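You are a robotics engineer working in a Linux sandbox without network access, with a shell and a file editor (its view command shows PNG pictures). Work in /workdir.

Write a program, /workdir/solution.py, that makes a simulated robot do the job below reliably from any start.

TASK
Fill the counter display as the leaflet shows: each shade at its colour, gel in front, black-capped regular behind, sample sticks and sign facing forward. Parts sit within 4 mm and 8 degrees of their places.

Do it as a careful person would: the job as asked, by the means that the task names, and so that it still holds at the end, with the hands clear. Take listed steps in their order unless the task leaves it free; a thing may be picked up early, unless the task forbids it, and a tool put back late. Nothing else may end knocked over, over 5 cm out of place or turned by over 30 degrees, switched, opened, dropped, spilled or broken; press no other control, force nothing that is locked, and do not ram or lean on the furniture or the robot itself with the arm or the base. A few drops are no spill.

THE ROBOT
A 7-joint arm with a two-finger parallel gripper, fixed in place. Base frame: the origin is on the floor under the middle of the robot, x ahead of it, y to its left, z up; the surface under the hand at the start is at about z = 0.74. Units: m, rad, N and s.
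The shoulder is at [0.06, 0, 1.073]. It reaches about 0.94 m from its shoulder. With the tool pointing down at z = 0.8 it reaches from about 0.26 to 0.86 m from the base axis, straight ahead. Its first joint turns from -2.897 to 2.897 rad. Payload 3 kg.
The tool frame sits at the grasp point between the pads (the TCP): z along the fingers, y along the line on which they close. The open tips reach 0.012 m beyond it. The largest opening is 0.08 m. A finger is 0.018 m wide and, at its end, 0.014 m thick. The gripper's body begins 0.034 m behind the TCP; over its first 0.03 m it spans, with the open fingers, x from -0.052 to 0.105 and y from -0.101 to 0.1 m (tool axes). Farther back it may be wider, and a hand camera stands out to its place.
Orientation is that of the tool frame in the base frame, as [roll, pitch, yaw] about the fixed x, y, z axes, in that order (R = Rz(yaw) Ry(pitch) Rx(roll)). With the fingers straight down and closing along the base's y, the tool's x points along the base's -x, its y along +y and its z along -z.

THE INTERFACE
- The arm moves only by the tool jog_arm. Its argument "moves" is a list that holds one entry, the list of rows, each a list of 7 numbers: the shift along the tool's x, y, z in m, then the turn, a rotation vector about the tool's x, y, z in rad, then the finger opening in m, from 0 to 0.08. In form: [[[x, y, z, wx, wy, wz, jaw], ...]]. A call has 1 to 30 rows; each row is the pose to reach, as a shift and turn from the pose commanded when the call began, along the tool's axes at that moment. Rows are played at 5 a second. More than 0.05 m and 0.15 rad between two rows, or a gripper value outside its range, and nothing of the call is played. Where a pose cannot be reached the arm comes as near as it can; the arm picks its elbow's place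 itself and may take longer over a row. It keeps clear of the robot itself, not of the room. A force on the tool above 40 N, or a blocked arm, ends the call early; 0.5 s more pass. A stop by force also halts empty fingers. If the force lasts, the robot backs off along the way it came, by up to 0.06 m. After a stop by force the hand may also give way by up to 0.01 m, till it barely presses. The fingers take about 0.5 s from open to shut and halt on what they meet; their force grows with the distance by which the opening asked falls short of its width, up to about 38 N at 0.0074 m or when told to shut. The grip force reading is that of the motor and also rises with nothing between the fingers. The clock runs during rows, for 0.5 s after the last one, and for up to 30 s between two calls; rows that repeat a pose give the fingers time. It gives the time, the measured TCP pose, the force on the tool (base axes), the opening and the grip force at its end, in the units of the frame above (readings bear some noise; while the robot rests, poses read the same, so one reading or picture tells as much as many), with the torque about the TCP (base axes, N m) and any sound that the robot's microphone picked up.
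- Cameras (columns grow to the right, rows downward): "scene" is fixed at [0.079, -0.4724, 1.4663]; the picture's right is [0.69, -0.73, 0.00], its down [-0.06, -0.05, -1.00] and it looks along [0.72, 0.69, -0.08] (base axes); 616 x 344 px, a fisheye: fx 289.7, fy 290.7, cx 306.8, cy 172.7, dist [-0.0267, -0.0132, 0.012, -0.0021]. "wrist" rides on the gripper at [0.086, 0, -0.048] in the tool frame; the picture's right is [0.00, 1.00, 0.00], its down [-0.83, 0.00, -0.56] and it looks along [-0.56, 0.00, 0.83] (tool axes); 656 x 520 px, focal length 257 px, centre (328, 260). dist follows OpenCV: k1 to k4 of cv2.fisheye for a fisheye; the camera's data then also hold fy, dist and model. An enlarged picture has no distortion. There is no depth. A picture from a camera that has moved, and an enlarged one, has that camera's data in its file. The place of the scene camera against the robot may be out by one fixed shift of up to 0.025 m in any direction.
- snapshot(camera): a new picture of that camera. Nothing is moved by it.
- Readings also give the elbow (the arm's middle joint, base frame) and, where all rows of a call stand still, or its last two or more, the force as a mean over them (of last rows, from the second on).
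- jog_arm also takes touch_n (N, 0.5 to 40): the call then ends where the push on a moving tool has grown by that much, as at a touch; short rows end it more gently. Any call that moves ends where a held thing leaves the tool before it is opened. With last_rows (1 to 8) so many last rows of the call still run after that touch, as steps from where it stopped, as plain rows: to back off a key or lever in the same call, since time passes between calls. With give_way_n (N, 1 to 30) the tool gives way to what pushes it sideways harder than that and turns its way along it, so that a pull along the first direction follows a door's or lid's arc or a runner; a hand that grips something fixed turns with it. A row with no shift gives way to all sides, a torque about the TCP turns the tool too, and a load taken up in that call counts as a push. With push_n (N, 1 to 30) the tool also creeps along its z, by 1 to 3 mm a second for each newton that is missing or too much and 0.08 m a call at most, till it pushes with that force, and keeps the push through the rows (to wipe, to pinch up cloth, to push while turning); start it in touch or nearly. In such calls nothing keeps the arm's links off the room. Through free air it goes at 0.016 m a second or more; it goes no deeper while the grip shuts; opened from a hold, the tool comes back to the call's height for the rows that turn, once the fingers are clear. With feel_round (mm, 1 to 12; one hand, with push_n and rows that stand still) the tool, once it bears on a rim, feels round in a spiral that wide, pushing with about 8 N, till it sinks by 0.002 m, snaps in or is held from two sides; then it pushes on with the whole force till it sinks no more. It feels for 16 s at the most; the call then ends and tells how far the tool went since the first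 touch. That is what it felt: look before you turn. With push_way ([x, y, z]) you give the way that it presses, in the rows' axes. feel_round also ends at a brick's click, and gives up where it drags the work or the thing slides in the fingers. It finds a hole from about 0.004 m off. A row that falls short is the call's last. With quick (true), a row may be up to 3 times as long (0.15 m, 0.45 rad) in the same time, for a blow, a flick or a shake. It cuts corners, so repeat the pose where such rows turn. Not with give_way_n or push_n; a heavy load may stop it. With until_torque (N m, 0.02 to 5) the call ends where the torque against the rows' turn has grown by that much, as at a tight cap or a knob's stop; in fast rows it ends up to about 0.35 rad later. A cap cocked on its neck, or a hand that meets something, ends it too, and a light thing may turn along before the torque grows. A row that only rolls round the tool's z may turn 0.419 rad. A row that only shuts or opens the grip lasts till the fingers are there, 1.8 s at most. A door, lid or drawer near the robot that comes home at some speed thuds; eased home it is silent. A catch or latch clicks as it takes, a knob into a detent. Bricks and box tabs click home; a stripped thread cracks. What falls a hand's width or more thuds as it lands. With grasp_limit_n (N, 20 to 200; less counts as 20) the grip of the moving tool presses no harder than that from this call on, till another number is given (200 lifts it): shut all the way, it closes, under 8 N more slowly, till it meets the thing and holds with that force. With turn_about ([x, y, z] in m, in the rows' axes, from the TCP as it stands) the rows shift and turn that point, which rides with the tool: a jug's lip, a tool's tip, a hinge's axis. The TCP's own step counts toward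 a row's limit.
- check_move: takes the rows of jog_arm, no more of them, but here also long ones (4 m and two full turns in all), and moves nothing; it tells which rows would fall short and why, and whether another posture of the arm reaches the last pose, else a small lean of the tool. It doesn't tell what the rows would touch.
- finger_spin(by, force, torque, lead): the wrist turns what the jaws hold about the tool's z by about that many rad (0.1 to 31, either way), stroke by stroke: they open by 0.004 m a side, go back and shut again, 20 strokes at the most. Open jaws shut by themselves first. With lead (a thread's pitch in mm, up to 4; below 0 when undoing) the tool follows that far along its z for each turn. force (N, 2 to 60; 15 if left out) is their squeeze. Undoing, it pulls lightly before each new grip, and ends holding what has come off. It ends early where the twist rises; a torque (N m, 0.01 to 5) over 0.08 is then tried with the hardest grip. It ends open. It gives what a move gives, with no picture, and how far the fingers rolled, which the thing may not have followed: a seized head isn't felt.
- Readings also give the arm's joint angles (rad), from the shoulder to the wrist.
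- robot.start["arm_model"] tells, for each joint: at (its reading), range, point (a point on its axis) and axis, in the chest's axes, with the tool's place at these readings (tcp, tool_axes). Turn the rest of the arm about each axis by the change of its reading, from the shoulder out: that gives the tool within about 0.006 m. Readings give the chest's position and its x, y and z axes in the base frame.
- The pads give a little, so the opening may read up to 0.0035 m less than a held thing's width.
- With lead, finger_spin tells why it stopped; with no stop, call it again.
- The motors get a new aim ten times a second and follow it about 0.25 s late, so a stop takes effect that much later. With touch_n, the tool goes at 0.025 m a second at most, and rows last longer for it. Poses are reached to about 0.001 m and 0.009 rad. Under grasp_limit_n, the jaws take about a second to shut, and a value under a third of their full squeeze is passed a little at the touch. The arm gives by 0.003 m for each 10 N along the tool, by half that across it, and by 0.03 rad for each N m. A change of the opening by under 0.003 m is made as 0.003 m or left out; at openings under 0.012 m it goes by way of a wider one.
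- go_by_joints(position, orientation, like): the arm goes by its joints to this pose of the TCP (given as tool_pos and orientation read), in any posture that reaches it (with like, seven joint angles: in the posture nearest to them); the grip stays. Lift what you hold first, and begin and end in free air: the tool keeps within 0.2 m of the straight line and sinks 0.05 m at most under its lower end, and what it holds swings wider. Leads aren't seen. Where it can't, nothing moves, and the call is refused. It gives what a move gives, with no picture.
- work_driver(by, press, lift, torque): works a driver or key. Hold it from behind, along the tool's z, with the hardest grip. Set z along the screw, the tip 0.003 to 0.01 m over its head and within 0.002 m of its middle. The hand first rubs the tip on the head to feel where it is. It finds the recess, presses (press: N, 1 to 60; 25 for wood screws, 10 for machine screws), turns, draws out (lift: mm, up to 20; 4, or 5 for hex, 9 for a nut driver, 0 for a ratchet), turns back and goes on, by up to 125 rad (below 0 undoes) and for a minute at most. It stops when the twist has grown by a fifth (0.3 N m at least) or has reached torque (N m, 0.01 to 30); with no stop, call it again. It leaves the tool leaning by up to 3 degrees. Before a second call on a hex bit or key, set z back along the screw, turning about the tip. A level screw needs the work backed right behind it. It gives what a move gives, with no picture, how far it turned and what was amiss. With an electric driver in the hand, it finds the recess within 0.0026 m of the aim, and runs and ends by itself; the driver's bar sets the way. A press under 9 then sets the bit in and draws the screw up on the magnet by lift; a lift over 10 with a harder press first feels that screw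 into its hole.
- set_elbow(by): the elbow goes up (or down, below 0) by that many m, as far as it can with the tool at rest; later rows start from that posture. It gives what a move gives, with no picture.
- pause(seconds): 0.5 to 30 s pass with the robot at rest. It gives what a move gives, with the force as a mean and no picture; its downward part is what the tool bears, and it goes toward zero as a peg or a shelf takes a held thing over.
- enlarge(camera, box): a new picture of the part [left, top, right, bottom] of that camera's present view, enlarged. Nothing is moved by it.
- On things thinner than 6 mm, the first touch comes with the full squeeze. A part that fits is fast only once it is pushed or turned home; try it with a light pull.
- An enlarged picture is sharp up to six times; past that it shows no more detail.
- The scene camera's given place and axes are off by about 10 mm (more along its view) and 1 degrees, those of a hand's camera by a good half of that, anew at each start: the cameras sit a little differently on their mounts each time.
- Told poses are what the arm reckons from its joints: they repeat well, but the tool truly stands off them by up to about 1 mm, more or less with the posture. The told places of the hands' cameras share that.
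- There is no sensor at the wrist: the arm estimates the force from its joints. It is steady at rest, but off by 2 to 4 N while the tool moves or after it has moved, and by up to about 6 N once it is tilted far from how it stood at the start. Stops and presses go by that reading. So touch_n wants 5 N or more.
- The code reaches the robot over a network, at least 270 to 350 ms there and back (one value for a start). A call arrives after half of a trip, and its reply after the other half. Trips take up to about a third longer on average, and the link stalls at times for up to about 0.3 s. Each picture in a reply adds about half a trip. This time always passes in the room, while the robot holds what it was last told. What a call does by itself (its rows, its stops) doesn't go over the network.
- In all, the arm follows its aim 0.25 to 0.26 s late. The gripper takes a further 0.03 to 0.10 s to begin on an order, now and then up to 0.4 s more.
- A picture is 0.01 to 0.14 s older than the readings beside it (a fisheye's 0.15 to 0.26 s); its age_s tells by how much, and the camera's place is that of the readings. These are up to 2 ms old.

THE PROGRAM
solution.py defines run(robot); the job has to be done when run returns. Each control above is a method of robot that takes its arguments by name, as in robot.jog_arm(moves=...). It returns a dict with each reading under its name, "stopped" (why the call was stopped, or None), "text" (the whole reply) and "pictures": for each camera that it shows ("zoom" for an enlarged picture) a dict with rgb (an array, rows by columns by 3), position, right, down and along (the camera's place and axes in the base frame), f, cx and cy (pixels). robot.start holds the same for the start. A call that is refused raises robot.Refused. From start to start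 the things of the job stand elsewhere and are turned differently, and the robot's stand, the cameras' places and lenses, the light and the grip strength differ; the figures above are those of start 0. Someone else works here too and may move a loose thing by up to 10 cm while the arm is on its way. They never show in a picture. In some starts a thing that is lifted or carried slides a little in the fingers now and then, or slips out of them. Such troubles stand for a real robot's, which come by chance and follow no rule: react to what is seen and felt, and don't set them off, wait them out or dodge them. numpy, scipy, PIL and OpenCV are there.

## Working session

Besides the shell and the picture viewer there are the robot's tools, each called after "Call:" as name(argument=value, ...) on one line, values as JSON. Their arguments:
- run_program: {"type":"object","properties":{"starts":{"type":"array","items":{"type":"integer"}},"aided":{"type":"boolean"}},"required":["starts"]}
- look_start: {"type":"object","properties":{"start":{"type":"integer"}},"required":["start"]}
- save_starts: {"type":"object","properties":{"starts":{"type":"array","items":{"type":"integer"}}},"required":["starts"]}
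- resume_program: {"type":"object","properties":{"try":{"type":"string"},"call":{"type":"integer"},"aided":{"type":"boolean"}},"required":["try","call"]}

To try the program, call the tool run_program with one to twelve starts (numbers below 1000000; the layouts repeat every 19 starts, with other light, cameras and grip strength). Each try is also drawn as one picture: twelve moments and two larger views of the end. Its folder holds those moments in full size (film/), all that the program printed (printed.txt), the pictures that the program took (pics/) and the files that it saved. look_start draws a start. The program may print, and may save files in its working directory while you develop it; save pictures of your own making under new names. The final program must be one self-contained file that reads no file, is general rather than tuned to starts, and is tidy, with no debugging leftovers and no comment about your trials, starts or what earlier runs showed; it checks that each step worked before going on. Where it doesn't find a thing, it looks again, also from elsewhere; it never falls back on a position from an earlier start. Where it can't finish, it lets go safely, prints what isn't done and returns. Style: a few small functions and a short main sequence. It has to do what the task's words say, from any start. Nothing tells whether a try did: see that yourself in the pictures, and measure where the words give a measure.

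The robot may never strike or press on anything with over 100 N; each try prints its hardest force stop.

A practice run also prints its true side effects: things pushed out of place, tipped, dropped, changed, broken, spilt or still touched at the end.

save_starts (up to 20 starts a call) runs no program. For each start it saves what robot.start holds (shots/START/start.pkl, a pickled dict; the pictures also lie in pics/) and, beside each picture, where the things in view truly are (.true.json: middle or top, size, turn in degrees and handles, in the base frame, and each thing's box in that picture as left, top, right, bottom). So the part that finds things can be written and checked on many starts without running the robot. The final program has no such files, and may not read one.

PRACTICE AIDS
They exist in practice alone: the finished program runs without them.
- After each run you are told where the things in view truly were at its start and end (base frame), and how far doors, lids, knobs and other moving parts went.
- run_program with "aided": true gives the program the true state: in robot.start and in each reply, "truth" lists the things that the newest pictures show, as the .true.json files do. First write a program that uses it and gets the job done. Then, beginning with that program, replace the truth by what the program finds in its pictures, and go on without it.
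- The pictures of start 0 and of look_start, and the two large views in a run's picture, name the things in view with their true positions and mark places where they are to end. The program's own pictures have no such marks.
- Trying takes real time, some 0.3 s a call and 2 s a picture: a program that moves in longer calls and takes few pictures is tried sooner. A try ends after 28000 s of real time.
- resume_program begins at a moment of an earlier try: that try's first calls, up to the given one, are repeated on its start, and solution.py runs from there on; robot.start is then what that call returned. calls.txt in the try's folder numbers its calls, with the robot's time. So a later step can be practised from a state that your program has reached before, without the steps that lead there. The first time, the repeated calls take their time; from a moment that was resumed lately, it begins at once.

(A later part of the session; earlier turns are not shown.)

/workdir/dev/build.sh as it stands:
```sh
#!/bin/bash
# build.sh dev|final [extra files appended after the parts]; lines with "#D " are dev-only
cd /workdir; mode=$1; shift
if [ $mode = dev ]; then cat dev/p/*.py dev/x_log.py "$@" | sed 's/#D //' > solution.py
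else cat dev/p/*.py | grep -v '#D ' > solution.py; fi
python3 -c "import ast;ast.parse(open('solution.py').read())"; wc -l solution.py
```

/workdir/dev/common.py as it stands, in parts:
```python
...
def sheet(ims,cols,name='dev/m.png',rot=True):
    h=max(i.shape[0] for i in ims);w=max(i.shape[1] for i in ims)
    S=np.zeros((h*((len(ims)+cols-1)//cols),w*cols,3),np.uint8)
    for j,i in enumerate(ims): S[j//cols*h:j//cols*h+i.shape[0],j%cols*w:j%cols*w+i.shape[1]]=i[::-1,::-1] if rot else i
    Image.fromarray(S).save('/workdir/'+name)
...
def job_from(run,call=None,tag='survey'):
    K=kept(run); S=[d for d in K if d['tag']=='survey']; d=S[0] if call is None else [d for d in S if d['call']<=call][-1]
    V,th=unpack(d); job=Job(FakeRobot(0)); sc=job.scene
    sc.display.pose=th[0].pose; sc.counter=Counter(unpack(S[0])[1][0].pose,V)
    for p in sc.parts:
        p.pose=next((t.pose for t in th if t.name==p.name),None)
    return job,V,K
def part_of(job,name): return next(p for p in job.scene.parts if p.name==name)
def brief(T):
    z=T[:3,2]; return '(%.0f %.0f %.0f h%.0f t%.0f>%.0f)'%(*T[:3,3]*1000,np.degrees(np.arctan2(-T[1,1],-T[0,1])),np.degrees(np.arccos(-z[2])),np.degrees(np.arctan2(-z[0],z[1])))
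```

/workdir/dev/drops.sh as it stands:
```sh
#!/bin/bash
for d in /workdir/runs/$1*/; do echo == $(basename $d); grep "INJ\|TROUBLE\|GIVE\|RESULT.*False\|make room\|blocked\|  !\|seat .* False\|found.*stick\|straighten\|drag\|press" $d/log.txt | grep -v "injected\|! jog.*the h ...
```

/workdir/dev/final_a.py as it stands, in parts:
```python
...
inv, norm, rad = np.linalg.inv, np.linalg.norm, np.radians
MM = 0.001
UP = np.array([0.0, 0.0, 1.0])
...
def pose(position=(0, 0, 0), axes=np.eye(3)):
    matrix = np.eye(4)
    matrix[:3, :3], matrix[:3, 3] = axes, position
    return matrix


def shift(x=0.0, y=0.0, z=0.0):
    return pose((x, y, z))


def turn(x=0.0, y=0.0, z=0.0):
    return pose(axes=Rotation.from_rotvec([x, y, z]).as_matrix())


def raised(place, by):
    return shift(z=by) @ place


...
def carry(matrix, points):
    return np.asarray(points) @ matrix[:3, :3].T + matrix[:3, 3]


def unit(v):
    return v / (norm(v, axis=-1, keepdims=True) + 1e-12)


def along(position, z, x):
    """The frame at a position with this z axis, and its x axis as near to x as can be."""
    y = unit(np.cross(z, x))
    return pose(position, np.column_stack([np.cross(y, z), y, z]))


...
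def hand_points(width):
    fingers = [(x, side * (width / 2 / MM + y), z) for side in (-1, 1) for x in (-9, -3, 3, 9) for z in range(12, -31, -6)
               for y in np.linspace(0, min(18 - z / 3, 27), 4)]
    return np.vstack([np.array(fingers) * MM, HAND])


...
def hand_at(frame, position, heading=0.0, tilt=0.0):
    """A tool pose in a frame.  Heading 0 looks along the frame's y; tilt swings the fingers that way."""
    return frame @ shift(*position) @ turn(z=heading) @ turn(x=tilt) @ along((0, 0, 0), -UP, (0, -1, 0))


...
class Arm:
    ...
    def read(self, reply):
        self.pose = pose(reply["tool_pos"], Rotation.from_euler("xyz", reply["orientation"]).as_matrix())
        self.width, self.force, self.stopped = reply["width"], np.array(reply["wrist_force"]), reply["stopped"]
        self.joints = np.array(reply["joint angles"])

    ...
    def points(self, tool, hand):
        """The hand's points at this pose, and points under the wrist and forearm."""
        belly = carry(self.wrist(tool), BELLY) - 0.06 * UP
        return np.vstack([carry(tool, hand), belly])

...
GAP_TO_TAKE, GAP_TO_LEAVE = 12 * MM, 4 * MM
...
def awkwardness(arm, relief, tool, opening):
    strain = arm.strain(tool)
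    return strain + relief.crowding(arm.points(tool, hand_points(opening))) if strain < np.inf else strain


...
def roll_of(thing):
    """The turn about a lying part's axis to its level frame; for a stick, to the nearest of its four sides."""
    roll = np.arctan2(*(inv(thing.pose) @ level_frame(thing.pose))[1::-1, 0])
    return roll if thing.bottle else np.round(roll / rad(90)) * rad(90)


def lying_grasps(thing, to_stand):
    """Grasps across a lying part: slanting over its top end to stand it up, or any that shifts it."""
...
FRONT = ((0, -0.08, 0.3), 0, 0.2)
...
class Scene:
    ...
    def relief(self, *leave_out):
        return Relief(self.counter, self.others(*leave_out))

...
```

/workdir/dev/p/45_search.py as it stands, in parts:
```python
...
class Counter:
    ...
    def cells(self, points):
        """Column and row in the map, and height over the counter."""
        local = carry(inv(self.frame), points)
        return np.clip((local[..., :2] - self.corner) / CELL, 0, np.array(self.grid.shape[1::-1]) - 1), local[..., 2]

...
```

```bash
cd /workdir; cat dev/p/10_geom.py dev/p/20_shapes.py dev/p/50_arm.py
```

```text
"""Fills the stepped counter display in the leaflet's order: sign, sticks, regular, gel.

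Poses are 4 x 4 matrices in the base frame.  The display's frame has x along its rows (pink to
purple), y toward its back and its origin on the counter.  A part's frame has z along the part,
from its foot up; sticks and sign face along their -y.
"""
import contextlib
import functools
import heapq
import itertools
from collections import namedtuple

import cv2
import numpy as np
from scipy.ndimage import gaussian_filter1d, map_coordinates, maximum_filter
from scipy.spatial.transform import Rotation

inv, norm, rad = np.linalg.inv, np.linalg.norm, np.radians
MM = 0.001
UP = np.array([0.0, 0.0, 1.0])


# ---------------------------------------------------------------- poses

def pose(position=(0, 0, 0), axes=np.eye(3)):
    matrix = np.eye(4)
    matrix[:3, :3], matrix[:3, 3] = axes, position
    return matrix


def shift(x=0.0, y=0.0, z=0.0):
    return pose((x, y, z))


def turn(x=0.0, y=0.0, z=0.0):
    return pose(axes=Rotation.from_rotvec([x, y, z]).as_matrix())


def raised(place, by):
    return shift(z=by) @ place


def from_vector(v):
    return shift(*v[:3]) @ turn(*v[3:])


def to_vector(matrix):
    return np.r_[matrix[:3, 3], Rotation.from_matrix(matrix[:3, :3]).as_rotvec()]


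def carry(matrix, points):
    return np.asarray(points) @ matrix[:3, :3].T + matrix[:3, 3]


def unit(v):
    return v / (norm(v, axis=-1, keepdims=True) + 1e-12)


def along(position, z, x):
    """The frame at a position with this z axis, and its x axis as near to x as can be."""
    y = unit(np.cross(z, x))
    return pose(position, np.column_stack([np.cross(y, z), y, z]))


def alike(a, b, distance=0.02, angle=0.16):
    return norm(a[:3, 3] - b[:3, 3]) < distance and np.sum(a[:3, :3] * b[:3, :3]) > 1 + 2 * np.cos(angle)


def lean_of(matrix):
    return np.arccos(np.clip(matrix[2, 2], -1, 1))


# ---------------------------------------------------------------- the kit, as convex pieces (mm)

Piece = namedtuple("Piece", "paint points")

# Hue and its tolerance in degrees, and the least saturation.
SHADES = {"pink": (334, 20, 0.25), "orange": (16, 13, 0.42), "yellow": (64, 18, 0.28),
          "green": (118, 22, 0.25), "blue": (219, 27, 0.30), "purple": (279, 24, 0.22)}
PAINTS = dict(SHADES, leaf=(135, 40, 0.12), cloth=(175, 18, 0.3), wood=(33, 13, 0.24))
COLUMN = {shade: (i - 2.5) * 44 for i, shade in enumerate(SHADES)}
# For each kind of part: y of its row, height of the rim and depth of the hole.
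ROWS = {"sign": (67.5, 60, 16), "stick": (32.5, 60, 16), "regular": (-7.5, 48, 12), "gel": (-55.5, 30, 12)}
RACK_SLOTS = [(side * x, 144.1, 26) for side in (-1, 1) for x in (185, 228, 271)]  # the mouths of the sticks' slots
COUNTER_Z, BOARD, CELL = 0.74, 8 * MM, 2 * MM
STANDS = rad(8)  # the lean up to which a part stands by itself or in a hole


def box(paint, x, y, z):
    return Piece(paint, np.array(list(itertools.product(x, y, z))) * MM)


def lathe(paint, profile, x=0, y=0):
    a = np.arange(40) * np.pi / 20
    rings = [np.column_stack([x + r * np.cos(a), y + r * np.sin(a), 0 * a + z]) for z, r in profile]
    return Piece(paint, np.vstack(rings) * MM)


def nail_tip(paint, foot):
    a = np.linspace(0, np.pi, 9)
    profile = [(0.2, 1.9), (1.6, 3.3), (4.2, 4.8), (8.4, 5.85), (14, 6.1), (24, 6.1)]
    rings = [np.column_stack([r * np.cos(a), -0.55 * r * np.sin(a), 0 * a + foot + z]) for z, r in profile]
    return Piece(paint, np.vstack(rings) * MM)


def shape_of(kind, shade):
    if kind == "display":
        return display_shape()
    if kind == "rack":
        return [box("dark", (x - 6.4, x + 6.4), (y - 1.5, y + 1.5), (z,)) for x, y, z in RACK_SLOTS]
    body = [(0, 15), (0.6, 15.7), (2, 16.45), (30, 16.4), (33, 14.8), (37, 10.7), (40.5, 7.2)]
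    if kind == "regular":
        return [lathe(shade, body), lathe("dark", [(41, 9.45), (82.5, 8.85), (83.6, 8.3), (84, 7)]),
                lathe(shade, [(84.1, 4)])]
    if kind == "gel":
        return [lathe("white", body), lathe("white", [(41, 9.5), (51.7, 9.45)]), lathe(shade, [(51.7, 9.5), (75, 9.15)]),
                lathe("white", [(75, 9.1), (76.3, 8.7), (77, 7.6)]), lathe(shade, [(77.2, 7.5)])]
    if kind == "foot":  # the low end of a stick
        return [box("white", (-6.05, 6.05), (-1, 1), (0, 10))]
    if kind == "stick":
        return [box("white", (-6.05, 6.05), (-1, 1), (0, 45.7)), nail_tip(shade, 46), nail_tip(shade, 76)]
    return [box("leaf", (-120, 120), (-1.5,), (0, 140)), box("white", (-120, 120), (-1.5, 1.5), (140,)),
            *(box("white", (x,), (-1.5, 1.5), (0, 140)) for x in (-120, 120))]


def back_of_stick(shade):
    return [box("white", (-6.05, 6.05), (-1, 1), (0, 45)), box("white", (-4, 4), (0, 1), (45, 90)),
            box(shade, (-6.1, 6.1), (-1, 0), (90, 100))]


def display_shape():
    pieces = [box("dark", (-120.6, 120.6), (65.6, 69.4), (60,))]
    for shade, x in COLUMN.items():
        pieces += [lathe(shade, [(ROWS[row][1] + 0.3, 21.15)], x, ROWS[row][0]) for row in ("gel", "regular")]
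        pieces += [box(shade, (x - 14, x + 14), (y - 4, y + 4), (60.3,)) for y in (23.5, 41.5)]
    return pieces


def steps_shape():
    return [box(None, (-158, 158), (front, 80), (8, top)) for front, top in ((-80, 30), (-32, 48), (16, 60))]


def board_shape():
    """The board under the display, and the racks on it."""
    return [box(None, (-301, 301), (-98, 188), (0, 8)), box(None, (-295, 295), (132, 164), (8, 26))]


def finger_shape(width):
    half = width / 2 / MM
    return [Piece(None, np.vstack([box(None, x, (s * (half + inner), s * (half + outer)), (z,)).points
                                   for x, inner, outer, z in sections]))
            for s in (-1, 1)
            for sections in ([((-9, 9), -0.5, 15, 12), ((-9, 9), -0.5, 15, -8)],
                             [((-9, 9), 5, 15, -4), ((-11, 11), 13, 27, -26), ((-11, 11), 13, 27, -40)])]


def crust(x, y, z, pitch=7):
    """Points all over the faces of a box."""
    points = box(None, *(np.linspace(a, b, int(abs(b - a) / pitch) + 2) for a, b in (x, y, z))).points
    return points[np.any((points == points.min(0)) | (points == points.max(0)), axis=1)]


# The gripper's body, the block on its back, the camera and its stalk, and the wrist.
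HAND = np.vstack([crust((-21, 21), (-101, 101), (-34, -60)), crust((-30, 30), (-101, 101), (-60, -100), 10),
                  crust((-52, -28), (-13, 13), (-50, -96)), crust((72, 115), (-17, 17), (-44, -88)),
                  crust((30, 72), (-10, 10), (-62, -96)), crust((-44, 44), (-44, 44), (-105, -250), 15)])
BELLY = box(None, (0,), range(-100, 101, 20), range(-40, 201, 20)).points


@functools.lru_cache
def hand_points(width):
    fingers = [(x, side * (width / 2 / MM + y), z) for side in (-1, 1) for x in (-9, -3, 3, 9) for z in range(12, -31, -6)
               for y in np.linspace(0, min(18 - z / 3, 27), 4)]
    return np.vstack([np.array(fingers) * MM, HAND])


class Thing:
    """Something with a known shape, and the pose in which it was last seen."""

    def __init__(self, kind, shade=None):
        self.kind, self.shade, self.pose, self.seen = kind, shade, None, False
        self.tried = self.seated = self.askew = False  # whether it was brought to its hole, is home there, and leans
        self.laid = False  # whether it was laid down in the open, to be stood up from there
        self.pieces = shape_of(kind, shade)
        self.name = f"{shade} {kind}" if shade else kind
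        self.points = np.vstack([piece.points for piece in self.pieces])
        self.bottle, self.length = kind in ("gel", "regular"), self.points[:, 2].max()
        self.middle = UP * self.length / 2
        self.looks = [self.pieces] + [back_of_stick(shade)] * (kind == "stick")

    def sighted(self, place):
        """Notes where the latest look showed it; if nowhere, it still counts as an obstacle where it was."""
        self.seen, self.pose = place is not None, self.pose if place is None else place

    def side(self, places, origin):
        """Which of its looks it shows to a camera, for a pose or for many."""
        return (np.sum(places[..., :3, 1] * unit(origin - places[..., :3, 3]), -1) > 0.15) * (len(self.looks) - 1)



# ---------------------------------------------------------------- the arm

class Trouble(Exception):
    """A step did not go as planned."""


def hand_at(frame, position, heading=0.0, tilt=0.0):
    """A tool pose in a frame.  Heading 0 looks along the frame's y; tilt swings the fingers that way."""
    return frame @ shift(*position) @ turn(z=heading) @ turn(x=tilt) @ along((0, 0, 0), -UP, (0, -1, 0))


def wrist_range(angle):
    return (angle + rad(135)) % (2 * np.pi) - rad(135)


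def heading_of(tool):
    """The hand's heading, counted so that going from one to another keeps the wrist in its range."""
    radial = np.arctan2(tool[1, 3], tool[0, 3])
    return radial + wrist_range(np.arctan2(-tool[0, 1], tool[1, 1]) - radial)


def path(corners, step=0.04, angle=0.12, rest=0):
    """Evenly spaced poses from corner to corner, without the first; each corner is held for some rows."""
    poses = []
    for start, end in zip(corners, corners[1:]):
        spin, way = heading_of(end) - heading_of(start), end[:3, 3] - start[:3, 3]
        swing = to_vector(inv(start) @ turn(z=-spin) @ end)[3:]
        count = int(max(norm(way) / step, (abs(spin) + norm(swing)) / angle)) + 1
        poses += [pose(start[:3, 3] + way * s, (turn(z=spin * s) @ start @ turn(*swing * s))[:3, :3])
                  for s in np.arange(1, count + 1) / count] + [end] * rest
    return poses


class Arm:
    """The robot's controls, in poses of the base frame."""

    def __init__(self, robot):
        self.robot, self.jaw = robot, 0.08
        self.read(robot.start)
        self.aim, self.eye = self.pose, Eye(self.pose, robot.start["pictures"]["wrist"])
        self.shoulder = np.add(robot.start["chest position"], robot.start["arm_model"]["point"][0])

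    def read(self, reply):
        self.pose = pose(reply["tool_pos"], Rotation.from_euler("xyz", reply["orientation"]).as_matrix())
        self.width, self.force, self.stopped = reply["width"], np.array(reply["wrist_force"]), reply["stopped"]
        self.joints = np.array(reply["joint angles"])

    def rows(self, poses):
        rows = np.array([np.r_[to_vector(inv(self.aim) @ p), self.jaw] for p in poses])
        for before, row in zip(rows[:, 3:6], rows[1:, 3:6]):  # turns are counted on past half a turn
            row[:] = min(row, row - 2 * np.pi * unit(row), key=lambda vector: norm(vector - before))
        return [rows.tolist()]

    def move(self, *targets, step=0.04, angle=0.12, rest=1, pressing=False, **options):
        """Goes through the poses; tells whether nothing stopped it."""
        poses = path([self.aim, *targets], step, angle, rest)
        for k in range(0, len(poses), 25):
            part = poses[k:k + 25]
            self.read(self.robot.jog_arm(moves=self.rows(part), **options))
            off = to_vector(inv(part[-1]) @ self.pose)
            if norm(off[:3]) > 8 * MM or norm(off[3:]) > 0.06:
                self.stopped = self.stopped or "it fell short"
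            # The servo's steady offset is taken into the aim, but only half of its scatter.
            trust = 1 if self.stopped else 0 if pressing else 1 if norm(off[:3]) > 1.5 * MM else 0.5
            self.aim = part[-1] @ from_vector(off * trust)
            if self.stopped:
                return False
        return True

    def go(self, *targets, **options):
        if not self.move(*targets, **options):
            raise Trouble(f"the arm was stopped ({self.stopped})")

    def grip(self, jaw, **options):
        self.jaw = float(np.clip(jaw, 0, 0.08))
        self.read(self.robot.jog_arm(moves=self.rows([self.aim] * 3), **options))

    def rise(self, height):
        return self.move(raised(self.aim, max(COUNTER_Z + height - self.aim[2, 3], 0)))

    def wound(self):
        """Whether the elbow has wandered off to the side, or the wrist has flipped over."""
        return abs(self.joints[2]) > 0.8 or abs(self.joints[4]) > 1.5

    def swing_up(self, height):
        """Raises the hand by the shoulder alone, which works even with the wrist at its stops."""
        reach = self.aim[:3, 3] - self.shoulder
        angle = max(COUNTER_Z + height - self.aim[2, 3], 0) / norm(reach[:2])
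        swings = np.outer((0.5, 1), unit(np.cross(reach, UP)) * angle)
        self.move(*(shift(*self.shoulder) @ turn(*swing) @ shift(*-self.shoulder) @ self.aim for swing in swings), rest=0)

    def unwind(self, rest):
        """Goes by the joints to a pose in free air, into the posture with the elbow up."""
        like = [np.arctan2(*(rest[:3, 3] - self.shoulder)[1::-1]), *self.robot.start["joint angles"][1:6], 0]
        orientation = Rotation.from_matrix(rest[:3, :3]).as_euler("xyz")
        #D note('unwind', self.joints)
        with contextlib.suppress(self.robot.Refused):
            self.read(self.robot.go_by_joints(position=rest[:3, 3].tolist(), orientation=orientation.tolist(),
                                              like=list(map(float, like))))
            self.aim = self.pose
        #D note('   to', self.joints, mmdeg(inv(rest) @ self.pose))

    def reaches(self, *targets):
        poses = path([self.aim, *targets], 0.3, 0.9)[:30]
        verdict = self.robot.check_move(moves=self.rows(poses))["text"]
        #D if "would fall short" in verdict: note('  short:', len(poses), verdict[:330].replace('\n', ' '), self.joints)
        return "would fall short" not in verdict

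    def wrist(self, tool):
        """Where the forearm meets the wrist, and the forearm's way from there with the elbow up."""
        flange = carry(tool, (0, 0, -0.207))
        centre = flange + 0.088 * along(flange, tool[:3, 2], self.shoulder - flange)[:3, 0]
        line, length = along(centre, unit(self.shoulder - centre), UP), norm(self.shoulder - centre)
        bend = np.arccos(np.clip((0.0476 + length ** 2) / (0.7856 * length), -1, 1)) + 0.2
        return line @ turn(y=bend)

    def points(self, tool, hand):
        """The hand's points at this pose, and points under the wrist and forearm."""
        belly = carry(self.wrist(tool), BELLY) - 0.06 * UP
        return np.vstack([carry(tool, hand), belly])

    def strain(self, tool):
        """How awkward a pose is: stretched or cramped, near the end of the wrist's turn, or bent back."""
        wrist = self.wrist(tool)
        stretch, local = norm(wrist[:3, 3] - self.shoulder), inv(tool) @ wrist
        twists = np.array([np.arctan2(local[1, 3], local[0, 3]), heading_of(tool) - np.arctan2(tool[1, 3], tool[0, 3])])
        twist = np.abs(wrist_range(twists) - rad(45)).max()
        bent = np.arctan2(local[:2, 2] @ unit(local[:2, 3]), -local[2, 2])
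        if stretch > 0.716 or twist > rad(158):
            return np.inf
        return (2 * ramp(stretch, 0.68, 0.716) ** 2 + 2 * ramp(stretch, 0.36, 0.26)
                + ramp(twist, rad(125), rad(158)) + 2 * ramp(bent, 0.25, -0.6))

    def look(self, points=None, margin=0.012):
        """A new view: the whole picture, or enlarged round these points."""
        if points is None:
            return View(self.eye, self.robot.snapshot(camera="wrist")["pictures"]["wrist"], self.width)
        lens = self.robot.start["pictures"]["wrist"]
        size = np.array(lens["rgb"].shape[1::-1])
        local = carry(inv(self.pose @ self.eye.on_tool @ self.eye.error), points)
        depth = np.maximum(local[:, 2:], 0.02)
        spots, room = local[:, :2] / depth * lens["f"] + [lens["cx"], lens["cy"]], margin / depth * lens["f"]
        low, high = np.maximum((spots - room).min(0), 0), np.minimum((spots + room).max(0), size)
        half = np.clip(np.max((high - low) / size), 1 / 6, 0.9) * size / 2
        middle = np.clip((low + high) / 2, half, size - half)
        window = [int(round(v)) for v in (*(middle - half), *(middle + half))]
        return View(self.eye, self.robot.enlarge(camera="wrist", box=window)["pictures"]["zoom"], self.width)
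```

```bash
cd /workdir; cat dev/t57.py; echo ------; cat dev/t48.py; echo ------; cat dev/x_drop3.py; ls runs | tail -12
```

```text
exec(open('/workdir/dev/common.py').read())
for a in sys.argv[1:]:
    r,c,n=a.split(':'); job,V,K=job_from(r,int(c)); sc=job.scene; sc.rack.pose=sc.counter.frame; F=inv(sc.rack.pose); arm=job.arm
    p=part_of(job,n.replace('_',' ')); arm.aim=hand_at(sc.rack.pose,*FRONT); rel=sc.relief(p)
    print(a,(carry(F@p.pose,[[0,0,0],[0,0,.1]])*1000).round().ravel(),'sign',mmdeg(F@sc.sign.pose))
    for G,goals,fin in job.moves(p):
        rows=[]
        for g in G:
            tool=p.pose@g.tool; pts=arm.points(tool,hand_points(g.width+GAP_TO_TAKE))
            cells,z=sc.counter.cells(pts); co,ro=np.rint(cells).astype(int).T; pen=rel.heights[ro,co]+.0015-z; bad=pen>0
            leave=min(awkwardness(arm,rel,gl@g.hold,g.width+GAP_TO_LEAVE) for gl,_ in goals(g)) if bad.sum()<12 else -1
            rows.append((bad.sum(),brief(F@tool),round(g.tool[2,3]*1000),round(arm.strain(tool),1),round(leave,1),(carry(inv(tool),pts[bad]).mean(0)*1000).round() if bad.any() else '',(carry(F,pts[bad]).mean(0)*1000).round() if bad.any() else ''))
        print(' ',fin.__name__,len(G))
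        for x in sorted(rows,key=lambda r:r[0])[:4]: print('    ',*x)
------
exec(open('/workdir/dev/common.py').read())
for a in sys.argv[1:]:
    r,c,n=a.split(':'); job,V,K=job_from(r,int(c)); sc=job.scene; sc.rack.pose=sc.counter.frame; F=inv(sc.rack.pose)
    p=part_of(job,n.replace('_',' ')); job.arm.aim=hand_at(sc.rack.pose,*FRONT)
    job.hand.drag=lambda s,t,w: print('  drag',brief(F@t))
    print(a,mmdeg(F@p.pose)); t=time.time()
    for g,goals,fin in job.moves(p):
        plan=job.choose(p,g,goals); print('  ',fin.__name__,plan and brief(F@p.pose@plan[0].tool))
    print('  ',job.draw_out(p),time.time()-t)
------

_travel=Hand.travel; DROP={}; RNG=[None]
def travel(self,target):
    if self.part is None or self.part.name not in DROP: return _travel(self,target)
    arm=self.arm; mode=DROP.pop(self.part.name); F=inv(self.scene.counter.frame)
    poses=path([arm.aim,*self.way(arm.aim,target,self.part,self.grip)],0.03,0.12,2)
    feet=np.array([(F@p@self.grip)[:3,3] for p in poses])
    over=np.nonzero((abs(feet[:,0])<0.15)&(abs(feet[:,1])<0.08)&(feet[:,2]<0.135))[0]
    k=RNG[0].integers(1,3)+1 if mode=='lift' else min(RNG[0].choice(over)+1,len(poses)-2) if len(over) else len(poses)-2
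    if k>20:
        arm.read(arm.robot.jog_arm(moves=arm.rows(poses[:k-15]))); arm.aim=poses[k-16]; poses=poses[k-15:]; k=15
    rows=arm.rows(poses[:k+2]+[poses[k+1]]*2)
    for r in rows[0][k-1:]: r[6]=arm.width+0.008
    arm.read(arm.robot.jog_arm(moves=rows)); arm.aim=arm.pose; arm.grip(0)
    note('INJECTED DROP',self.part.name,k,len(poses),mmdeg(F@poses[k-1]@self.grip)[:3])
    raise Trouble('the arm was stopped (injected)')
Hand.travel=travel
def run(robot):
    RNG[0]=np.random.default_rng(int(abs(robot.start['pictures']['wrist']['position'][1])*1e6)+2)
    for s in SHADES: DROP[s+' stick']='lift' if s in('blue','purple') else 'end'
    t=time.process_time(); job=Job(Counted(robot)); sc=job.scene
    if not job.get_bearings(): return
    for part in sc.parts[:7]:
        job.fill(part); note('RESULT',part.name,part.seated)
    note('end cpu',time.process_time()-t)
022_start210
023_start228
023_start230
023_start231
023_start240
023_start245
024_start240
025_start240
026_start240
027_start240
028_start211
028_start223
```

```bash
cd /workdir/dev; cat common.py | head -60; cat > t58.py <<'E'
exec(open('/workdir/dev/common.py').read())
def laid2(thing, grasp, spot, heading):
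    axis, roll = carry(turn(z=rad(heading)), unit(spot[:3, 3] * (1, 1, 0))), roll_of(thing)
    face_up = 0 if thing.bottle else rad(25) * np.sin(roll)
    place = along(spot[:3, 3], axis, np.cross(axis, UP)) @ turn(z=face_up - roll) @ shift(*-thing.middle)
    hand = carry(place @ grasp.hold, hand_points(grasp.width + GAP_TO_LEAVE))
    lowest = min(carry(place, thing.points)[:, 2].min(), hand[:, 2].min() - 2 * MM)
    return raised(place, spot[2, 3] - lowest)
for a in sys.argv[1:]:
    r,c,n=a.split(':'); job,V,K=job_from(r,int(c)); sc=job.scene; sc.rack.pose=sc.counter.frame; F=inv(sc.rack.pose); arm=job.arm
    p=part_of(job,n.replace('_',' ')); arm.aim=hand_at(sc.rack.pose,*FRONT); rel=sc.relief(p)
    print(a,(carry(F@p.pose,[[0,0,0],[0,0,.1]])*1000).round().ravel(),'roll',np.degrees(roll_of(p)))
    spots=sc.spots(arm.shoulder)
    for g in lying_grasps(p,False):
        t=awkwardness(arm,rel,p.pose@g.tool,g.width+GAP_TO_TAKE)
        if t<np.inf:
            out=[]
            for h in (100,55,10,-35,-80,-125,190,145):
                gs=[laid2(p,g,s,h) for s,_ in spots]
                out.append(round(min(awkwardness(arm,rel,gl@g.hold,g.width+GAP_TO_LEAVE) for gl in gs),1))
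            gl=gs[0]
            print('  ',brief(F@p.pose@g.tool),round(g.tool[2,3]*1000),round(t,1),out,'air',round((carry(gl,p.points)[:,2].min()-spots[0][0][2,3])*1000), 'hand tilt',round(np.degrees(np.arccos(-(gl@g.hold)[2,2]))))
E
./build.sh dev >/dev/null; python t58.py 028_start211:92:pink_stick 028_start223:456:orange_stick | cut -c1-200 | head -70; cp final_a.py ../solution.py
```

```text
import glob,pickle,sys,time,json
exec(''.join(open(f).read() for f in sorted(glob.glob('/workdir/dev/p/*.py'))))
from PIL import Image
np.set_printoptions(precision=2,suppress=True,linewidth=200)
def toolpose(r): return pose(r['tool_pos'],Rotation.from_euler('xyz',r['orientation']).as_matrix())
def pic(r): return list(r['pictures'].values())[0]
def mmdeg(T): v=to_vector(T); return np.r_[v[:3]*1000,np.degrees(v[3:])]
def overlay(view,things,crop=None,scale=1,floor=0,others=()):
    im=cv2.resize(view.raw,None,fx=scale,fy=scale,interpolation=cv2.INTER_CUBIC); allp=[]
    for t in things:
        for paint,P,N in outline_points(view,t,t.pose,[o for o in list(things)+list(others) if o is not t],floor):
            U=(view.pixels(carry(t.pose,P))+.5)*scale-.5; allp.append(U)
            for u in U: cv2.circle(im,tuple(np.rint(u*16).astype(int)),12,(255,0,0) if paint not in('pink','orange') else (0,255,255),-1,cv2.LINE_AA,4)
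    if crop and allp:
        U=np.vstack(allp); c=(U.min(0)+U.max(0))/2
        im=cv2.getRectSubPix(im,crop,tuple(map(float,np.rint(c))))
    return im
def sheet(ims,cols,name='dev/m.png',rot=True):
    h=max(i.shape[0] for i in ims);w=max(i.shape[1] for i in ims)
    S=np.zeros((h*((len(ims)+cols-1)//cols),w*cols,3),np.uint8)
    for j,i in enumerate(ims): S[j//cols*h:j//cols*h+i.shape[0],j%cols*w:j%cols*w+i.shape[1]]=i[::-1,::-1] if rot else i
    Image.fromarray(S).save('/workdir/'+name)
def survey_data(s):
    d=pickle.load(open(f'/workdir/runs/006_start{s}/out.pkl','rb'))
    eye=Eye(toolpose(d['start']),d['start']['pictures']['wrist'])
    cal=[View(eye,pic(r),0.08) for n,r in d['out'] if n=='cal']
    D=Thing('display'); D.pose=spot_display(cal[0],D)
    eye.gain=colour_cast(cal,D)
    for v in cal: v.develop()
    D.pose,q=fit(cal,D,D.pose,(10,10,6,0.3,0.3,2),reaches=(6,4,3,2,1,1),calibrate=True)
    truth={t['name']:t for n,r in [(0,d['start'])]+d['out'] for t in r['truth']}
    return d,eye,D,q,truth
def load(name):
    d=pickle.load(open('/workdir/'+name,'rb')); eye=Eye.__new__(Eye); eye.__dict__.update(d['eye'])
    def up(v):
        if isinstance(v,dict) and v.get('view'):
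            T=v['told']; return View(eye,dict(rgb=v['rgb'],position=T[:3,3],right=T[:3,0],down=T[:3,1],along=T[:3,2],f=v['f'],cx=v['centre'][0]+.5,cy=v['centre'][1]+.5),v['width'])
        if isinstance(v,list): return [up(x) for x in v]
        if isinstance(v,dict): return {k:up(x) for k,x in v.items()}
        return v
    d=up(d); d['eye']=eye; return d
_S=None
def sur(s,names=('sur',)):
    global _S
    _S=_S or pickle.load(open('/workdir/dev/sur.pkl','rb')); c=_S[s]
    eye=Eye.__new__(Eye); eye.__dict__.update(c['eye']); D=Thing('display'); D.pose=c['D']
    return [View(eye,p,0.08) for n,p in c['pics'] if n in names],D,c['truth']
def ortho(V,F,z=0,xr=(-.6,.6),yr=(-.45,.4),step=.002):
    g=np.stack(np.meshgrid(np.arange(*xr,step),np.arange(*yr,step)[::-1],[z]),-1)[:,:,0]; W=carry(F,g)
    best=np.full(g.shape[:2],9.);out=np.zeros(g.shape,np.uint8)
    for v in V:
        u=v.pixels(W); d=norm(W-v.origin(),axis=-1); ok=(v.at(v.free,u)>0)&(d<best); best[ok]=d[ok]
        for c in range(3): out[...,c][ok]=v.at(v.raw[...,c],u)[ok]
    for x in np.arange(-.6,.61,.1):
        for y in np.arange(-.4,.41,.1): cv2.circle(out,(int((x-xr[0])/step),int((yr[1]-y)/step)),2,(255,0,0),-1)
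    return out
def kept(run):
    f=open(glob.glob(f'/workdir/runs/{run}*/kept.pkl')[0],'rb'); out=[]
    while True:
        try: d=pickle.load(f)
028_start211:92:pink_stick [-109.   43.   60. -103.   70.  156.] roll -0.0
   (-108 45 95 h-9 t44>-8) 35 4.3 [np.float64(inf), np.float64(inf), np.float64(inf), np.float64(inf), np.float64(inf), inf, np.float64(inf), np.float64(inf)] air 8 hand tilt 30
   (-108 43 96 h-9 t44>-8) 35 2.8 [np.float64(inf), np.float64(inf), np.float64(inf), np.float64(inf), np.float64(inf), inf, np.float64(inf), np.float64(inf)] air 6 hand tilt 30
   (-108 45 95 h171 t59>-8) 35 4.7 [np.float64(inf), inf, np.float64(inf), np.float64(inf), np.float64(inf), np.float64(inf), np.float64(inf), np.float64(inf)] air 7 hand tilt 15
   (-108 43 96 h171 t59>-8) 35 3.2 [np.float64(inf), inf, np.float64(inf), np.float64(inf), np.float64(inf), np.float64(inf), np.float64(inf), np.float64(inf)] air 5 hand tilt 15
   (-108 45 95 h171 t74>-9) 35 2.9 [np.float64(inf), inf, np.float64(inf), np.float64(inf), np.float64(inf), np.float64(inf), np.float64(inf), np.float64(inf)] air 5 hand tilt 0
   (-108 43 96 h171 t74>-9) 35 2.9 [np.float64(inf), inf, np.float64(inf), np.float64(inf), np.float64(inf), np.float64(inf), np.float64(inf), np.float64(inf)] air 3 hand tilt 0
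028_start223:456:orange_stick [-65. -25.  37. -65.  61.  88.] roll -0.0
   (-64 49 93 h1 t46>3) 92 4.4 [np.float64(inf), np.float64(0.4), np.float64(0.7), np.float64(0.4), np.float64(inf), inf, np.float64(inf), np.float64(inf)] air 5 hand tilt 15
   (-64 50 91 h-179 t76>2) 92 3.7 [np.float64(inf), inf, np.float64(inf), np.float64(1.0), np.float64(inf), np.float64(inf), np.float64(inf), np.float64(inf)] air 8 hand tilt 45
   (-64 49 93 h-179 t76>2) 92 3.7 [np.float64(inf), inf, np.float64(inf), np.float64(1.0), np.float64(inf), np.float64(inf), np.float64(inf), np.float64(inf)] air 6 hand tilt 45
   (-64 24 75 h1 t16>8) 62 2.9 [np.float64(inf), np.float64(0.2), np.float64(0.0), np.float64(0.2), np.float64(inf), inf, np.float64(inf), np.float64(inf)] air 7 hand tilt 15
   (-64 23 77 h1 t16>8) 62 2.9 [np.float64(inf), np.float64(0.2), np.float64(0.0), np.float64(0.2), np.float64(inf), inf, np.float64(inf), np.float64(inf)] air 5 hand tilt 15
   (-64 23 77 h1 t31>5) 62 3.7 [np.float64(inf), np.float64(0.6), np.float64(0.0), np.float64(0.0), np.float64(inf), inf, np.float64(inf), np.float64(inf)] air 3 hand tilt 0
   (-64 23 77 h1 t46>3) 62 4.5 [np.float64(inf), np.float64(1.7), np.float64(0.7), np.float64(0.5), np.float64(inf), inf, np.float64(inf), np.float64(inf)] air 5 hand tilt 15
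   (-64 24 75 h-179 t76>2) 62 3.7 [np.float64(inf), inf, np.float64(inf), np.float64(0.9), np.float64(inf), np.float64(inf), np.float64(inf), np.float64(inf)] air 8 hand tilt 45
   (-64 23 77 h-179 t76>2) 62 3.7 [np.float64(inf), inf, np.float64(inf), np.float64(0.9), np.float64(inf), np.float64(inf), np.float64(inf), np.float64(inf)] air 6 hand tilt 45
   (-64 1 62 h1 t2>67) 35 2.9 [np.float64(inf), np.float64(inf), np.float64(0.6), np.float64(inf), np.float64(inf), inf, np.float64(2.3), np.float64(0.9)] air 8 hand tilt 30
   (-64 0 63 h1 t2>67) 35 2.9 [np.float64(inf), np.float64(inf), np.float64(0.6), np.float64(inf), np.float64(inf), inf, np.float64(2.3), np.float64(0.9)] air 6 hand tilt 30
```

```bash
cd /workdir/dev; sed -n 60,100p common.py; cat > t59.py <<'E'
exec(open('/workdir/dev/common.py').read())
ims=[]
for a in sys.argv[1:]:
    r,c,n=a.split(':'); job,V,K=job_from(r,int(c)); sc=job.scene; sc.rack.pose=sc.counter.frame; F=inv(sc.rack.pose); arm=job.arm
    p=part_of(job,n.replace('_',' ')); rel=sc.relief(p)
    spots=sc.spots(arm.shoulder); print([((F@s)[:3,3]*1000).round().tolist()+[round(c,1)] for s,c in spots], (carry(F,arm.shoulder)*1000).round())
    im=np.dstack([np.clip(rel.heights*2500,0,255)]*3).astype(np.uint8); im[...,2]=np.maximum(im[...,2],np.clip(sc.counter.fringe*2500,0,255).astype(np.uint8))
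    for s,_ in spots:
        cell,z=sc.counter.cells(s[None,:3,3]); cv2.circle(im,tuple(np.rint(cell[0]).astype(int)),3,(255,0,0),-1)
    ims.append(im[::-1].copy())
sheet(ims,2,rot=False)
E
python t59.py 028_start211:92:pink_stick 028_start223:456:orange_stick
```

```text
        try: d=pickle.load(f)
        except EOFError: return out
        out.append(d)
def unpack(d,eye=None):
    if eye is None: eye=Eye.__new__(Eye); eye.__dict__.update(d['eye'])
    V=[]
    for v in d['views']:
        T=v['told']; V.append(View(eye,dict(rgb=cv2.imdecode(v['png'],1),position=T[:3,3],right=T[:3,0],down=T[:3,1],along=T[:3,2],f=v['f'],cx=v['centre'][0]+.5,cy=v['centre'][1]+.5),v['width']))
    th=[]
    for k,s,p in d['things']: t=Thing(k,s); t.pose=p; th.append(t)
    return V,th
class FakeRobot:
    def __init__(s,start):
        s.start=pickle.load(open(sorted(glob.glob('/workdir/shots/*/start.pkl'))[0],'rb')); s.Refused=RuntimeError
    def check_move(s,moves): return dict(text='')
def job_from(run,call=None,tag='survey'):
    K=kept(run); S=[d for d in K if d['tag']=='survey']; d=S[0] if call is None else [d for d in S if d['call']<=call][-1]
    V,th=unpack(d); job=Job(FakeRobot(0)); sc=job.scene
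    sc.display.pose=th[0].pose; sc.counter=Counter(unpack(S[0])[1][0].pose,V)
    for p in sc.parts:
        p.pose=next((t.pose for t in th if t.name==p.name),None)
    return job,V,K
def part_of(job,name): return next(p for p in job.scene.parts if p.name==name)
def brief(T):
    z=T[:3,2]; return '(%.0f %.0f %.0f h%.0f t%.0f>%.0f)'%(*T[:3,3]*1000,np.degrees(np.arctan2(-T[1,1],-T[0,1])),np.degrees(np.arccos(-z[2])),np.degrees(np.arctan2(-z[0],z[1])))
[[320.0, -240.0, -1.0, 0], [360.0, -240.0, -1.0, 0], [280.0, -240.0, -1.0, np.float64(0.1)], [-320.0, -200.0, -1.0, np.float64(0.1)], [400.0, -240.0, -1.0, np.float64(0.2)], [320.0, -200.0, -1.0, np.float64(0.2)], [-320.0, -240.0, -1.0, np.float64(0.2)], [-280.0, -200.0, -1.0, np.float64(0.3)]] [ -48. -633.  331.]
[[120.0, -200.0, -0.0, np.float64(0.2)], [80.0, -200.0, -1.0, np.float64(0.2)], [120.0, -240.0, -1.0, np.float64(0.3)], [40.0, -200.0, -1.0, np.float64(0.4)], [160.0, -240.0, -0.0, np.float64(0.5)], [0.0, -200.0, -1.0, np.float64(0.6)], [-320.0, -200.0, -1.0, np.float64(0.7)], [-40.0, -200.0, -1.0, np.float64(0.7)]] [-181. -625.  331.]
```

View /workdir/dev/m.png

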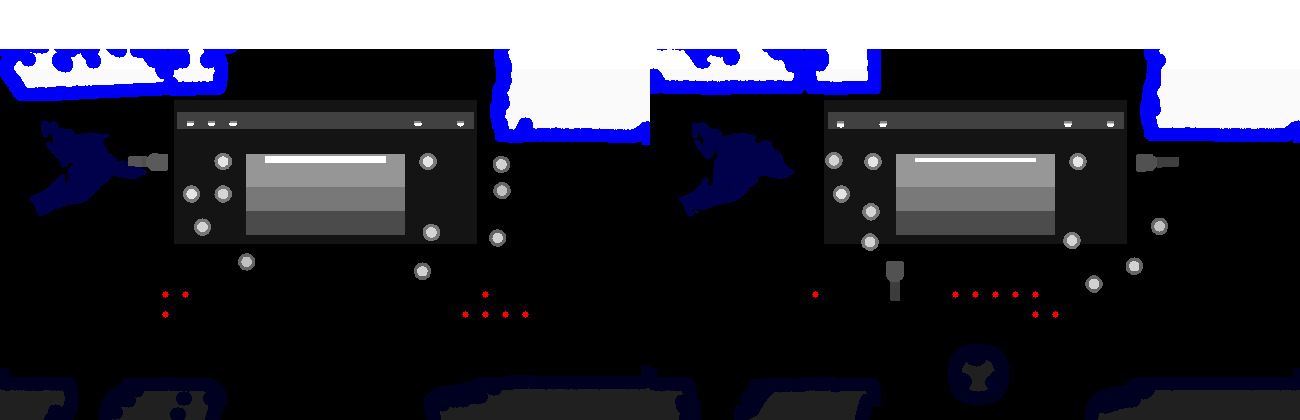

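```bash
cd /workdir/dev; grep -n "class Counter" -A62 p/45_search.py p/40_find.py | cut -d- -f3- | head -90; cat >> t58.py <<'E'
    g=[g for g in lying_grasps(p,False) if awkwardness(arm,rel,p.pose@g.tool,g.width+GAP_TO_TAKE)<np.inf][-1]
    tool=laid2(p,g,spots[0][0],100)@g.hold; pts=arm.points(tool,hand_points(g.width+GAP_TO_LEAVE))
    cells,z=sc.counter.cells(pts); co,ro=np.rint(cells).astype(int).T; pen=rel.heights[ro,co]+.0015-z; bad=pen>0
    print('BAD',bad.sum(),(carry(inv(tool),pts[bad])*1000).round()[:5],pen[bad][:5]*1000,rel.heights[ro,co][bad][:5],spots[0][0][2,3],sc.counter.frame[2,3])
E
python t58.py 028_start211:92:pink_stick | grep -A6 BAD
```

```text
p/45_search.py:35:class Counter:
    """A map of the counter: the heights of the clutter, and of the fringe (its margin, and cloth) that is best avoided."""

    def __init__(self, frame, views):
        self.frame, self.corner = frame, np.array([-0.65, -0.45])
        x, y = np.meshgrid(np.arange(650) * CELL + self.corner[0], np.arange(420) * CELL + self.corner[1])
        self.grid = carry(frame, np.dstack([x, y, 0 * x]))
        self.board = self.draw(np.zeros(x.shape, np.float32), frame, board_shape()[:1])
        (wood, shown), (cloth, _) = painted(views, "wood", self.grid), painted(views, "cloth", self.grid)
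        cloth = cv2.morphologyEx(np.uint8(cloth > 0.7 * shown), cv2.MORPH_OPEN, disc(0.004))
        hidden = np.uint8((wood < 0.4) & (shown > 0) & (self.board == 0) & (cv2.dilate(cloth, disc(0.02)) == 0))
        bulky = hidden & cv2.dilate(cv2.erode(hidden, disc(0.03)), disc(0.048))
        # The leaflet slopes up to the wall; at the front, the wood only ends at the counter's edge.
        tall = np.where(y > -0.2, np.maximum(0.1, 1.55 * (y - 0.185)), 0.013)
        self.clutter = np.float32(np.where(y > 0.29, 1, cv2.erode(bulky, disc(0.014)) * tall))
        self.fringe = np.maximum(cv2.dilate(bulky, np.ones((13, 13))) * tall, cloth * 0.03) + (y > 0.29)

    def cells(self, points):
        """Column and row in the map, and height over the counter."""
        local = carry(inv(self.frame), points)
        return np.clip((local[..., :2] - self.corner) / CELL, 0, np.array(self.grid.shape[1::-1]) - 1), local[..., 2]

    def at(self, heights, points):
        cells = np.rint(self.cells(points)[0]).astype(int)
        return self.frame[2, 3] + heights[cells[..., 1], cells[..., 0]]

    def floor(self, point):
        return self.at(self.board, point)

    def draw(self, heights, place, pieces):
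        for piece in pieces:
            cells, z = self.cells(carry(place, piece.points))
            layer = np.zeros_like(heights)
            cv2.fillConvexPoly(layer, cv2.convexHull(np.int32(cells * 16)), float(z.max()), shift=4)
            np.maximum(heights, layer, out=heights)
        return heights


def map_strays(view, paint, others):
    """Adds two maps to a view: the paint where no known thing accounts for it, and white that stands out."""
    stray, least, display = view.paint(paint).copy(), view.rgb.min(2), others[0].pose
    ridges = ramp(least / (cv2.morphologyEx(least, cv2.MORPH_OPEN, np.ones((45, 45))) + 0.01), 1.1, 1.4) - 0.4
    for step in steps_shape():
        view.blank(ridges, carry(display, step.points), 1)
    view.blank(stray, carry(display, box(None, (-135, 135), (-80,), (10, 28)).points), 1)  # the name plates
    for other in others:
        for piece in other.pieces:
            points = carry(other.pose, piece.points)
            if piece.paint == "leaf":  # the sign's print has many colours, but a stick may lean in front of it
                stray *= (1 + view.blank(np.ones_like(stray), points, 1)) / 2
            elif piece.paint == paint and other.kind == "display":  # not the holes in its rings
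                view.blank(stray, points, int(9 * MM * view.f / norm(points[0] - view.origin())) + 3, fill=False)
            elif piece.paint == paint:
                view.blank(stray, points, 3)
    view.maps.update(stray=stray, chalk=view.paint("white") * (0.58 + 0.7 * ridges))


def patches(views, counter, heights):
    """Points at these heights at which the views agree on a stray patch of paint, the clearest first."""
    grid, layers = counter.grid[::2, ::2] + UP * np.reshape(heights, (-1, 1, 1, 1)), []
    for level in grid:
        total, shown = painted(views, "stray", level)
        layer = np.float32(total / (shown + 1))
BAD 32 [[ -9.  -8.  12.]
 [ -9. -13.  12.]
 [ -9. -17.  12.]
 [ -9. -22.  12.]
 [ -3.  -8.  12.]] [0.24 0.25 0.27 0.28 0.23] [0. 0. 0. 0. 0.] 0.7395544258797657 0.7395544258797657
```

```bash
cd /workdir/dev; cat build.sh x_log.py; ls -t x_*.py; grep -l -i resum x*.py *.sh; ./drops.sh 028_ | cut -c1-170 | head -120
```

```text
#!/bin/bash
# build.sh dev|final [extra files appended after the parts]; lines with "#D " are dev-only
cd /workdir; mode=$1; shift
if [ $mode = dev ]; then cat dev/p/*.py dev/x_log.py "$@" | sed 's/#D //' > solution.py
else cat dev/p/*.py | grep -v '#D ' > solution.py; fi
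python3 -c "import ast;ast.parse(open('solution.py').read())"; wc -l solution.py


import pickle, time
np.set_printoptions(precision=2,suppress=True,linewidth=200)
LOG=open('log.txt','w'); KEPT=[]; CALLS=[0,{}]
def mmdeg(T): v=to_vector(T); return np.r_[v[:3]*1000,np.degrees(v[3:])]
def note(*a): print(f'[{CALLS[0]}]',*[f'{x:.2f}' if isinstance(x,(float,np.floating)) else x for x in a],file=LOG,flush=True)
def keep(tag,views,things,**kw):
    import zlib
    V=[dict(png=cv2.imencode('.png',v.raw)[1],told=v.told,f=v.f,centre=v.centre,width=2*abs(v.fingers[0].points[0,1])+0.001) for v in views]
    with open('kept.pkl','ab') as f: pickle.dump(dict(tag=tag,call=CALLS[0],views=V,eye=dict(views[0].eye.__dict__),things=[(t.kind,t.shade,t.pose) for t in things],truth=CALLS[1],**kw),f)
class Counted:
    def __init__(s,r): s.r=r; s.start=r.start; s.Refused=r.Refused
    def __getattr__(s,n):
        def f(**k):
            CALLS[0]+=1; r=getattr(s.r,n)(**k)
            CALLS[1].update({t['name']:t for t in r.get('truth') or []})
            if n!='check_move' and ((r.get('stopped') and 'as much as was asked' not in r['stopped']) or 'ound' in r['text']): note('  !',n,(r.get('stopped') or '')[:150],[l for l in r['text'].splitlines() if 'ound' in l])
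            return r
        return f
_run=run
def run(robot):
    t=time.process_time(); _run(Counted(robot)); note('end cpu',time.process_time()-t)
def brief(T):
    z=T[:3,2]; return '(%.0f %.0f %.0f h%.0f t%.0f>%.0f)'%(*T[:3,3]*1000,np.degrees(np.arctan2(-T[1,1],-T[0,1])),np.degrees(np.arccos(min(1,-z[2]))),np.degrees(np.arctan2(-z[0],z[1])))
x_drop3.py
x_log.py
x_flip.py
x_sign.py
x_drop2.py
x_drop1.py
x_drop.py
x_common.py
== 028_start211
[49] straighten
[92]   found pink stick 0.87 [-109.05   43.02   59.63  -16.15    2.52   -8.98]
[92] GIVE UP pink stick
[92] RESULT pink stick False
[126]   found orange stick 0.89 [-85.97 -68.41  36.88 108.84  19.77  13.65]
[260]   found yellow stick 0.86 [-48.55 -55.33  42.13 112.55   7.57   4.12]
[299] make room ['purple regular', 'pink gel', 'yellow regular']
[403]   found green stick 0.88 [-21.55 -62.85  31.16  61.51  75.9   79.54]
[404] drag green stick 0.77 (3 -58 48 h0 t0>80)
[407]   press -3.34 [-0.2  0.7  1.4] True
[408]   dragged [-35.11 -35.02  -5.24] [ 1.1  2.2 -0.2] False
[431]   found green stick 0.56 [ -23.41  -79.3    34.09 -125.94   -0.91 -127.38]
[446] TROUBLE the fingers missed the green stick
[481] TROUBLE the fingers missed the green stick
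[517] TROUBLE the fingers missed the green stick
[553] TROUBLE the fingers missed the green stick
[588] TROUBLE the fingers missed the green stick
[622] TROUBLE the fingers missed the green stick
[696] TROUBLE the fingers missed the green stick
[722] make room ['pink gel', 'yellow regular', 'yellow gel']
== 028_start223
[39] straighten
[82]   found pink stick 0.92 [-31.43 -10.75  51.   -73.32 -65.92  64.77]
[83] drag pink stick 0.77 (-56 -8 66 h0 t0>14)
[86]   press -4.20 [-0.2 -0.8  2.9] True
[87]   dragged [ -0.28 -50.18  -5.  ] [0.6 0.5 1. ] False
[110]   found pink stick 0.66 [-30.55 -40.91  41.34 -69.57 -70.02  68.87]
[111] drag pink stick 6.03 (-56 -39 60 h0 t30>-0)
[114]   press -2.88 [0.5 0.7 1.4] True
[115]   dragged [  0.03 -49.98  -4.18] [0.2 0.2 2.4] False
[141]   found pink stick 0.64 [-31.09 -40.91  41.09 -69.38 -69.82  68.98]
[142] drag pink stick 6.04 (-56 -39 60 h0 t30>-0)
[145]   press -2.64 [-0.6 -4.1  5.1] True
[146]   dragged [ -0.52 -49.68  -4.24] [ 1.  -0.3  2.6] False
[169]   found pink stick 0.62 [-30.81 -40.98  41.71 -69.52 -69.93  68.87]
[170] drag pink stick 4.65 (-56 -35 59 h0 t15>-0)
[173]   press 0.10 [ 0.2 -0.6  1.9] True
[174]   dragged [  0.19 -50.12  -1.5 ] [-0.2  0.9  0.8] False
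[197]   found pink stick 0.63 [-30.76 -40.82  41.44 -69.52 -69.97  68.9 ]
[198] drag pink stick 6.03 (-56 -39 60 h0 t30>-0)
[201]   press -3.11 [0.5 0.  2.2] True
[202]   dragged [  0.05 -49.88  -4.41] [0.9 0.1 1.3] False
[225]   found pink stick 0.64 [-31.49 -40.76  41.56 -69.18 -69.71  69.15]
[226] drag pink stick 4.66 (-56 -35 59 h0 t15>-0)
[229]   press -0.43 [0.5 0.8 1.2] True
[230]   dragged [  0.37 -49.69  -1.83] [0.5 0.3 0.3] False
[253]   found pink stick 0.63 [-31.48 -40.62  41.7  -69.44 -69.98  68.98]
[254] drag pink stick 4.65 (-56 -35 59 h0 t15>-0)
[257]   press -0.01 [-0.1  1.   1.8] True
[258]   dragged [ -0.34 -49.93  -1.61] [0.6 0.8 1.6] False
[281]   found pink stick 0.64 [-31.11 -40.84  41.25 -69.31 -69.81  69.05]
[282] drag pink stick 6.03 (-56 -39 60 h0 t30>-0)
[285]   press -3.03 [-0.3 -0.2  2.1] True
[286]   dragged [ -0.2  -49.74  -4.13] [-1.2  1.   1.5] False
[309]   found pink stick 0.61 [-31.41 -40.63  41.77 -69.43 -69.81  68.94]
[310] drag pink stick 4.65 (-56 -35 59 h0 t15>-0)
[313]   press -0.32 [ 0.6 -0.6  2.1] True
[314]   dragged [  0.09 -49.38  -1.32] [0.2 0.6 1.1] False
[337]   found pink stick 0.64 [-31.28 -40.82  41.58 -69.15 -69.61  69.15]
[338] drag pink stick 4.65 (-56 -35 59 h0 t15>-0)
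[341]   press -0.18 [-0.8  0.9  2.5] True
[342]   dragged [ -0.43 -49.66  -1.38] [-0.5  0.8  2.3] False
[365]   found pink stick 0.61 [-30.94 -42.13  43.66 -70.71 -70.27  67.8 ]
[366] drag pink stick 3.57 (-41 -42 59 h0 t0>14)
[369]   press -4.88 [-0.2  0.8  1. ] True
[370]   dragged [ -0.06 -50.3   -6.68] [0.8 0.4 1.8] False
[393]   found pink stick 0.57 [ -30.88  -44.15   39.66 -131.55   -1.48  118.98]
[394] drag pink stick 3.27 (-56 -44 53 h0 t0>14)
[397]   press -7.85 [ 1.5 -1.   4.3] True
[398]   dragged [  0.76 -49.45  -9.45] [1.  0.  1.2] False
[421]   found pink stick 0.52 [-532.32  273.11  130.33  123.04   61.08   30.32]
[421] GIVE UP pink stick
[421] RESULT pink stick False
[456]   found orange stick 0.83 [-64.57 -24.83  36.73 -59.11   1.14   2.18]
[456] GIVE UP orange stick
[456] RESULT orange stick False
[491]   found yellow stick 0.93 [-165.02 -123.69    1.39  -63.29   77.63  -77.5 ]
```

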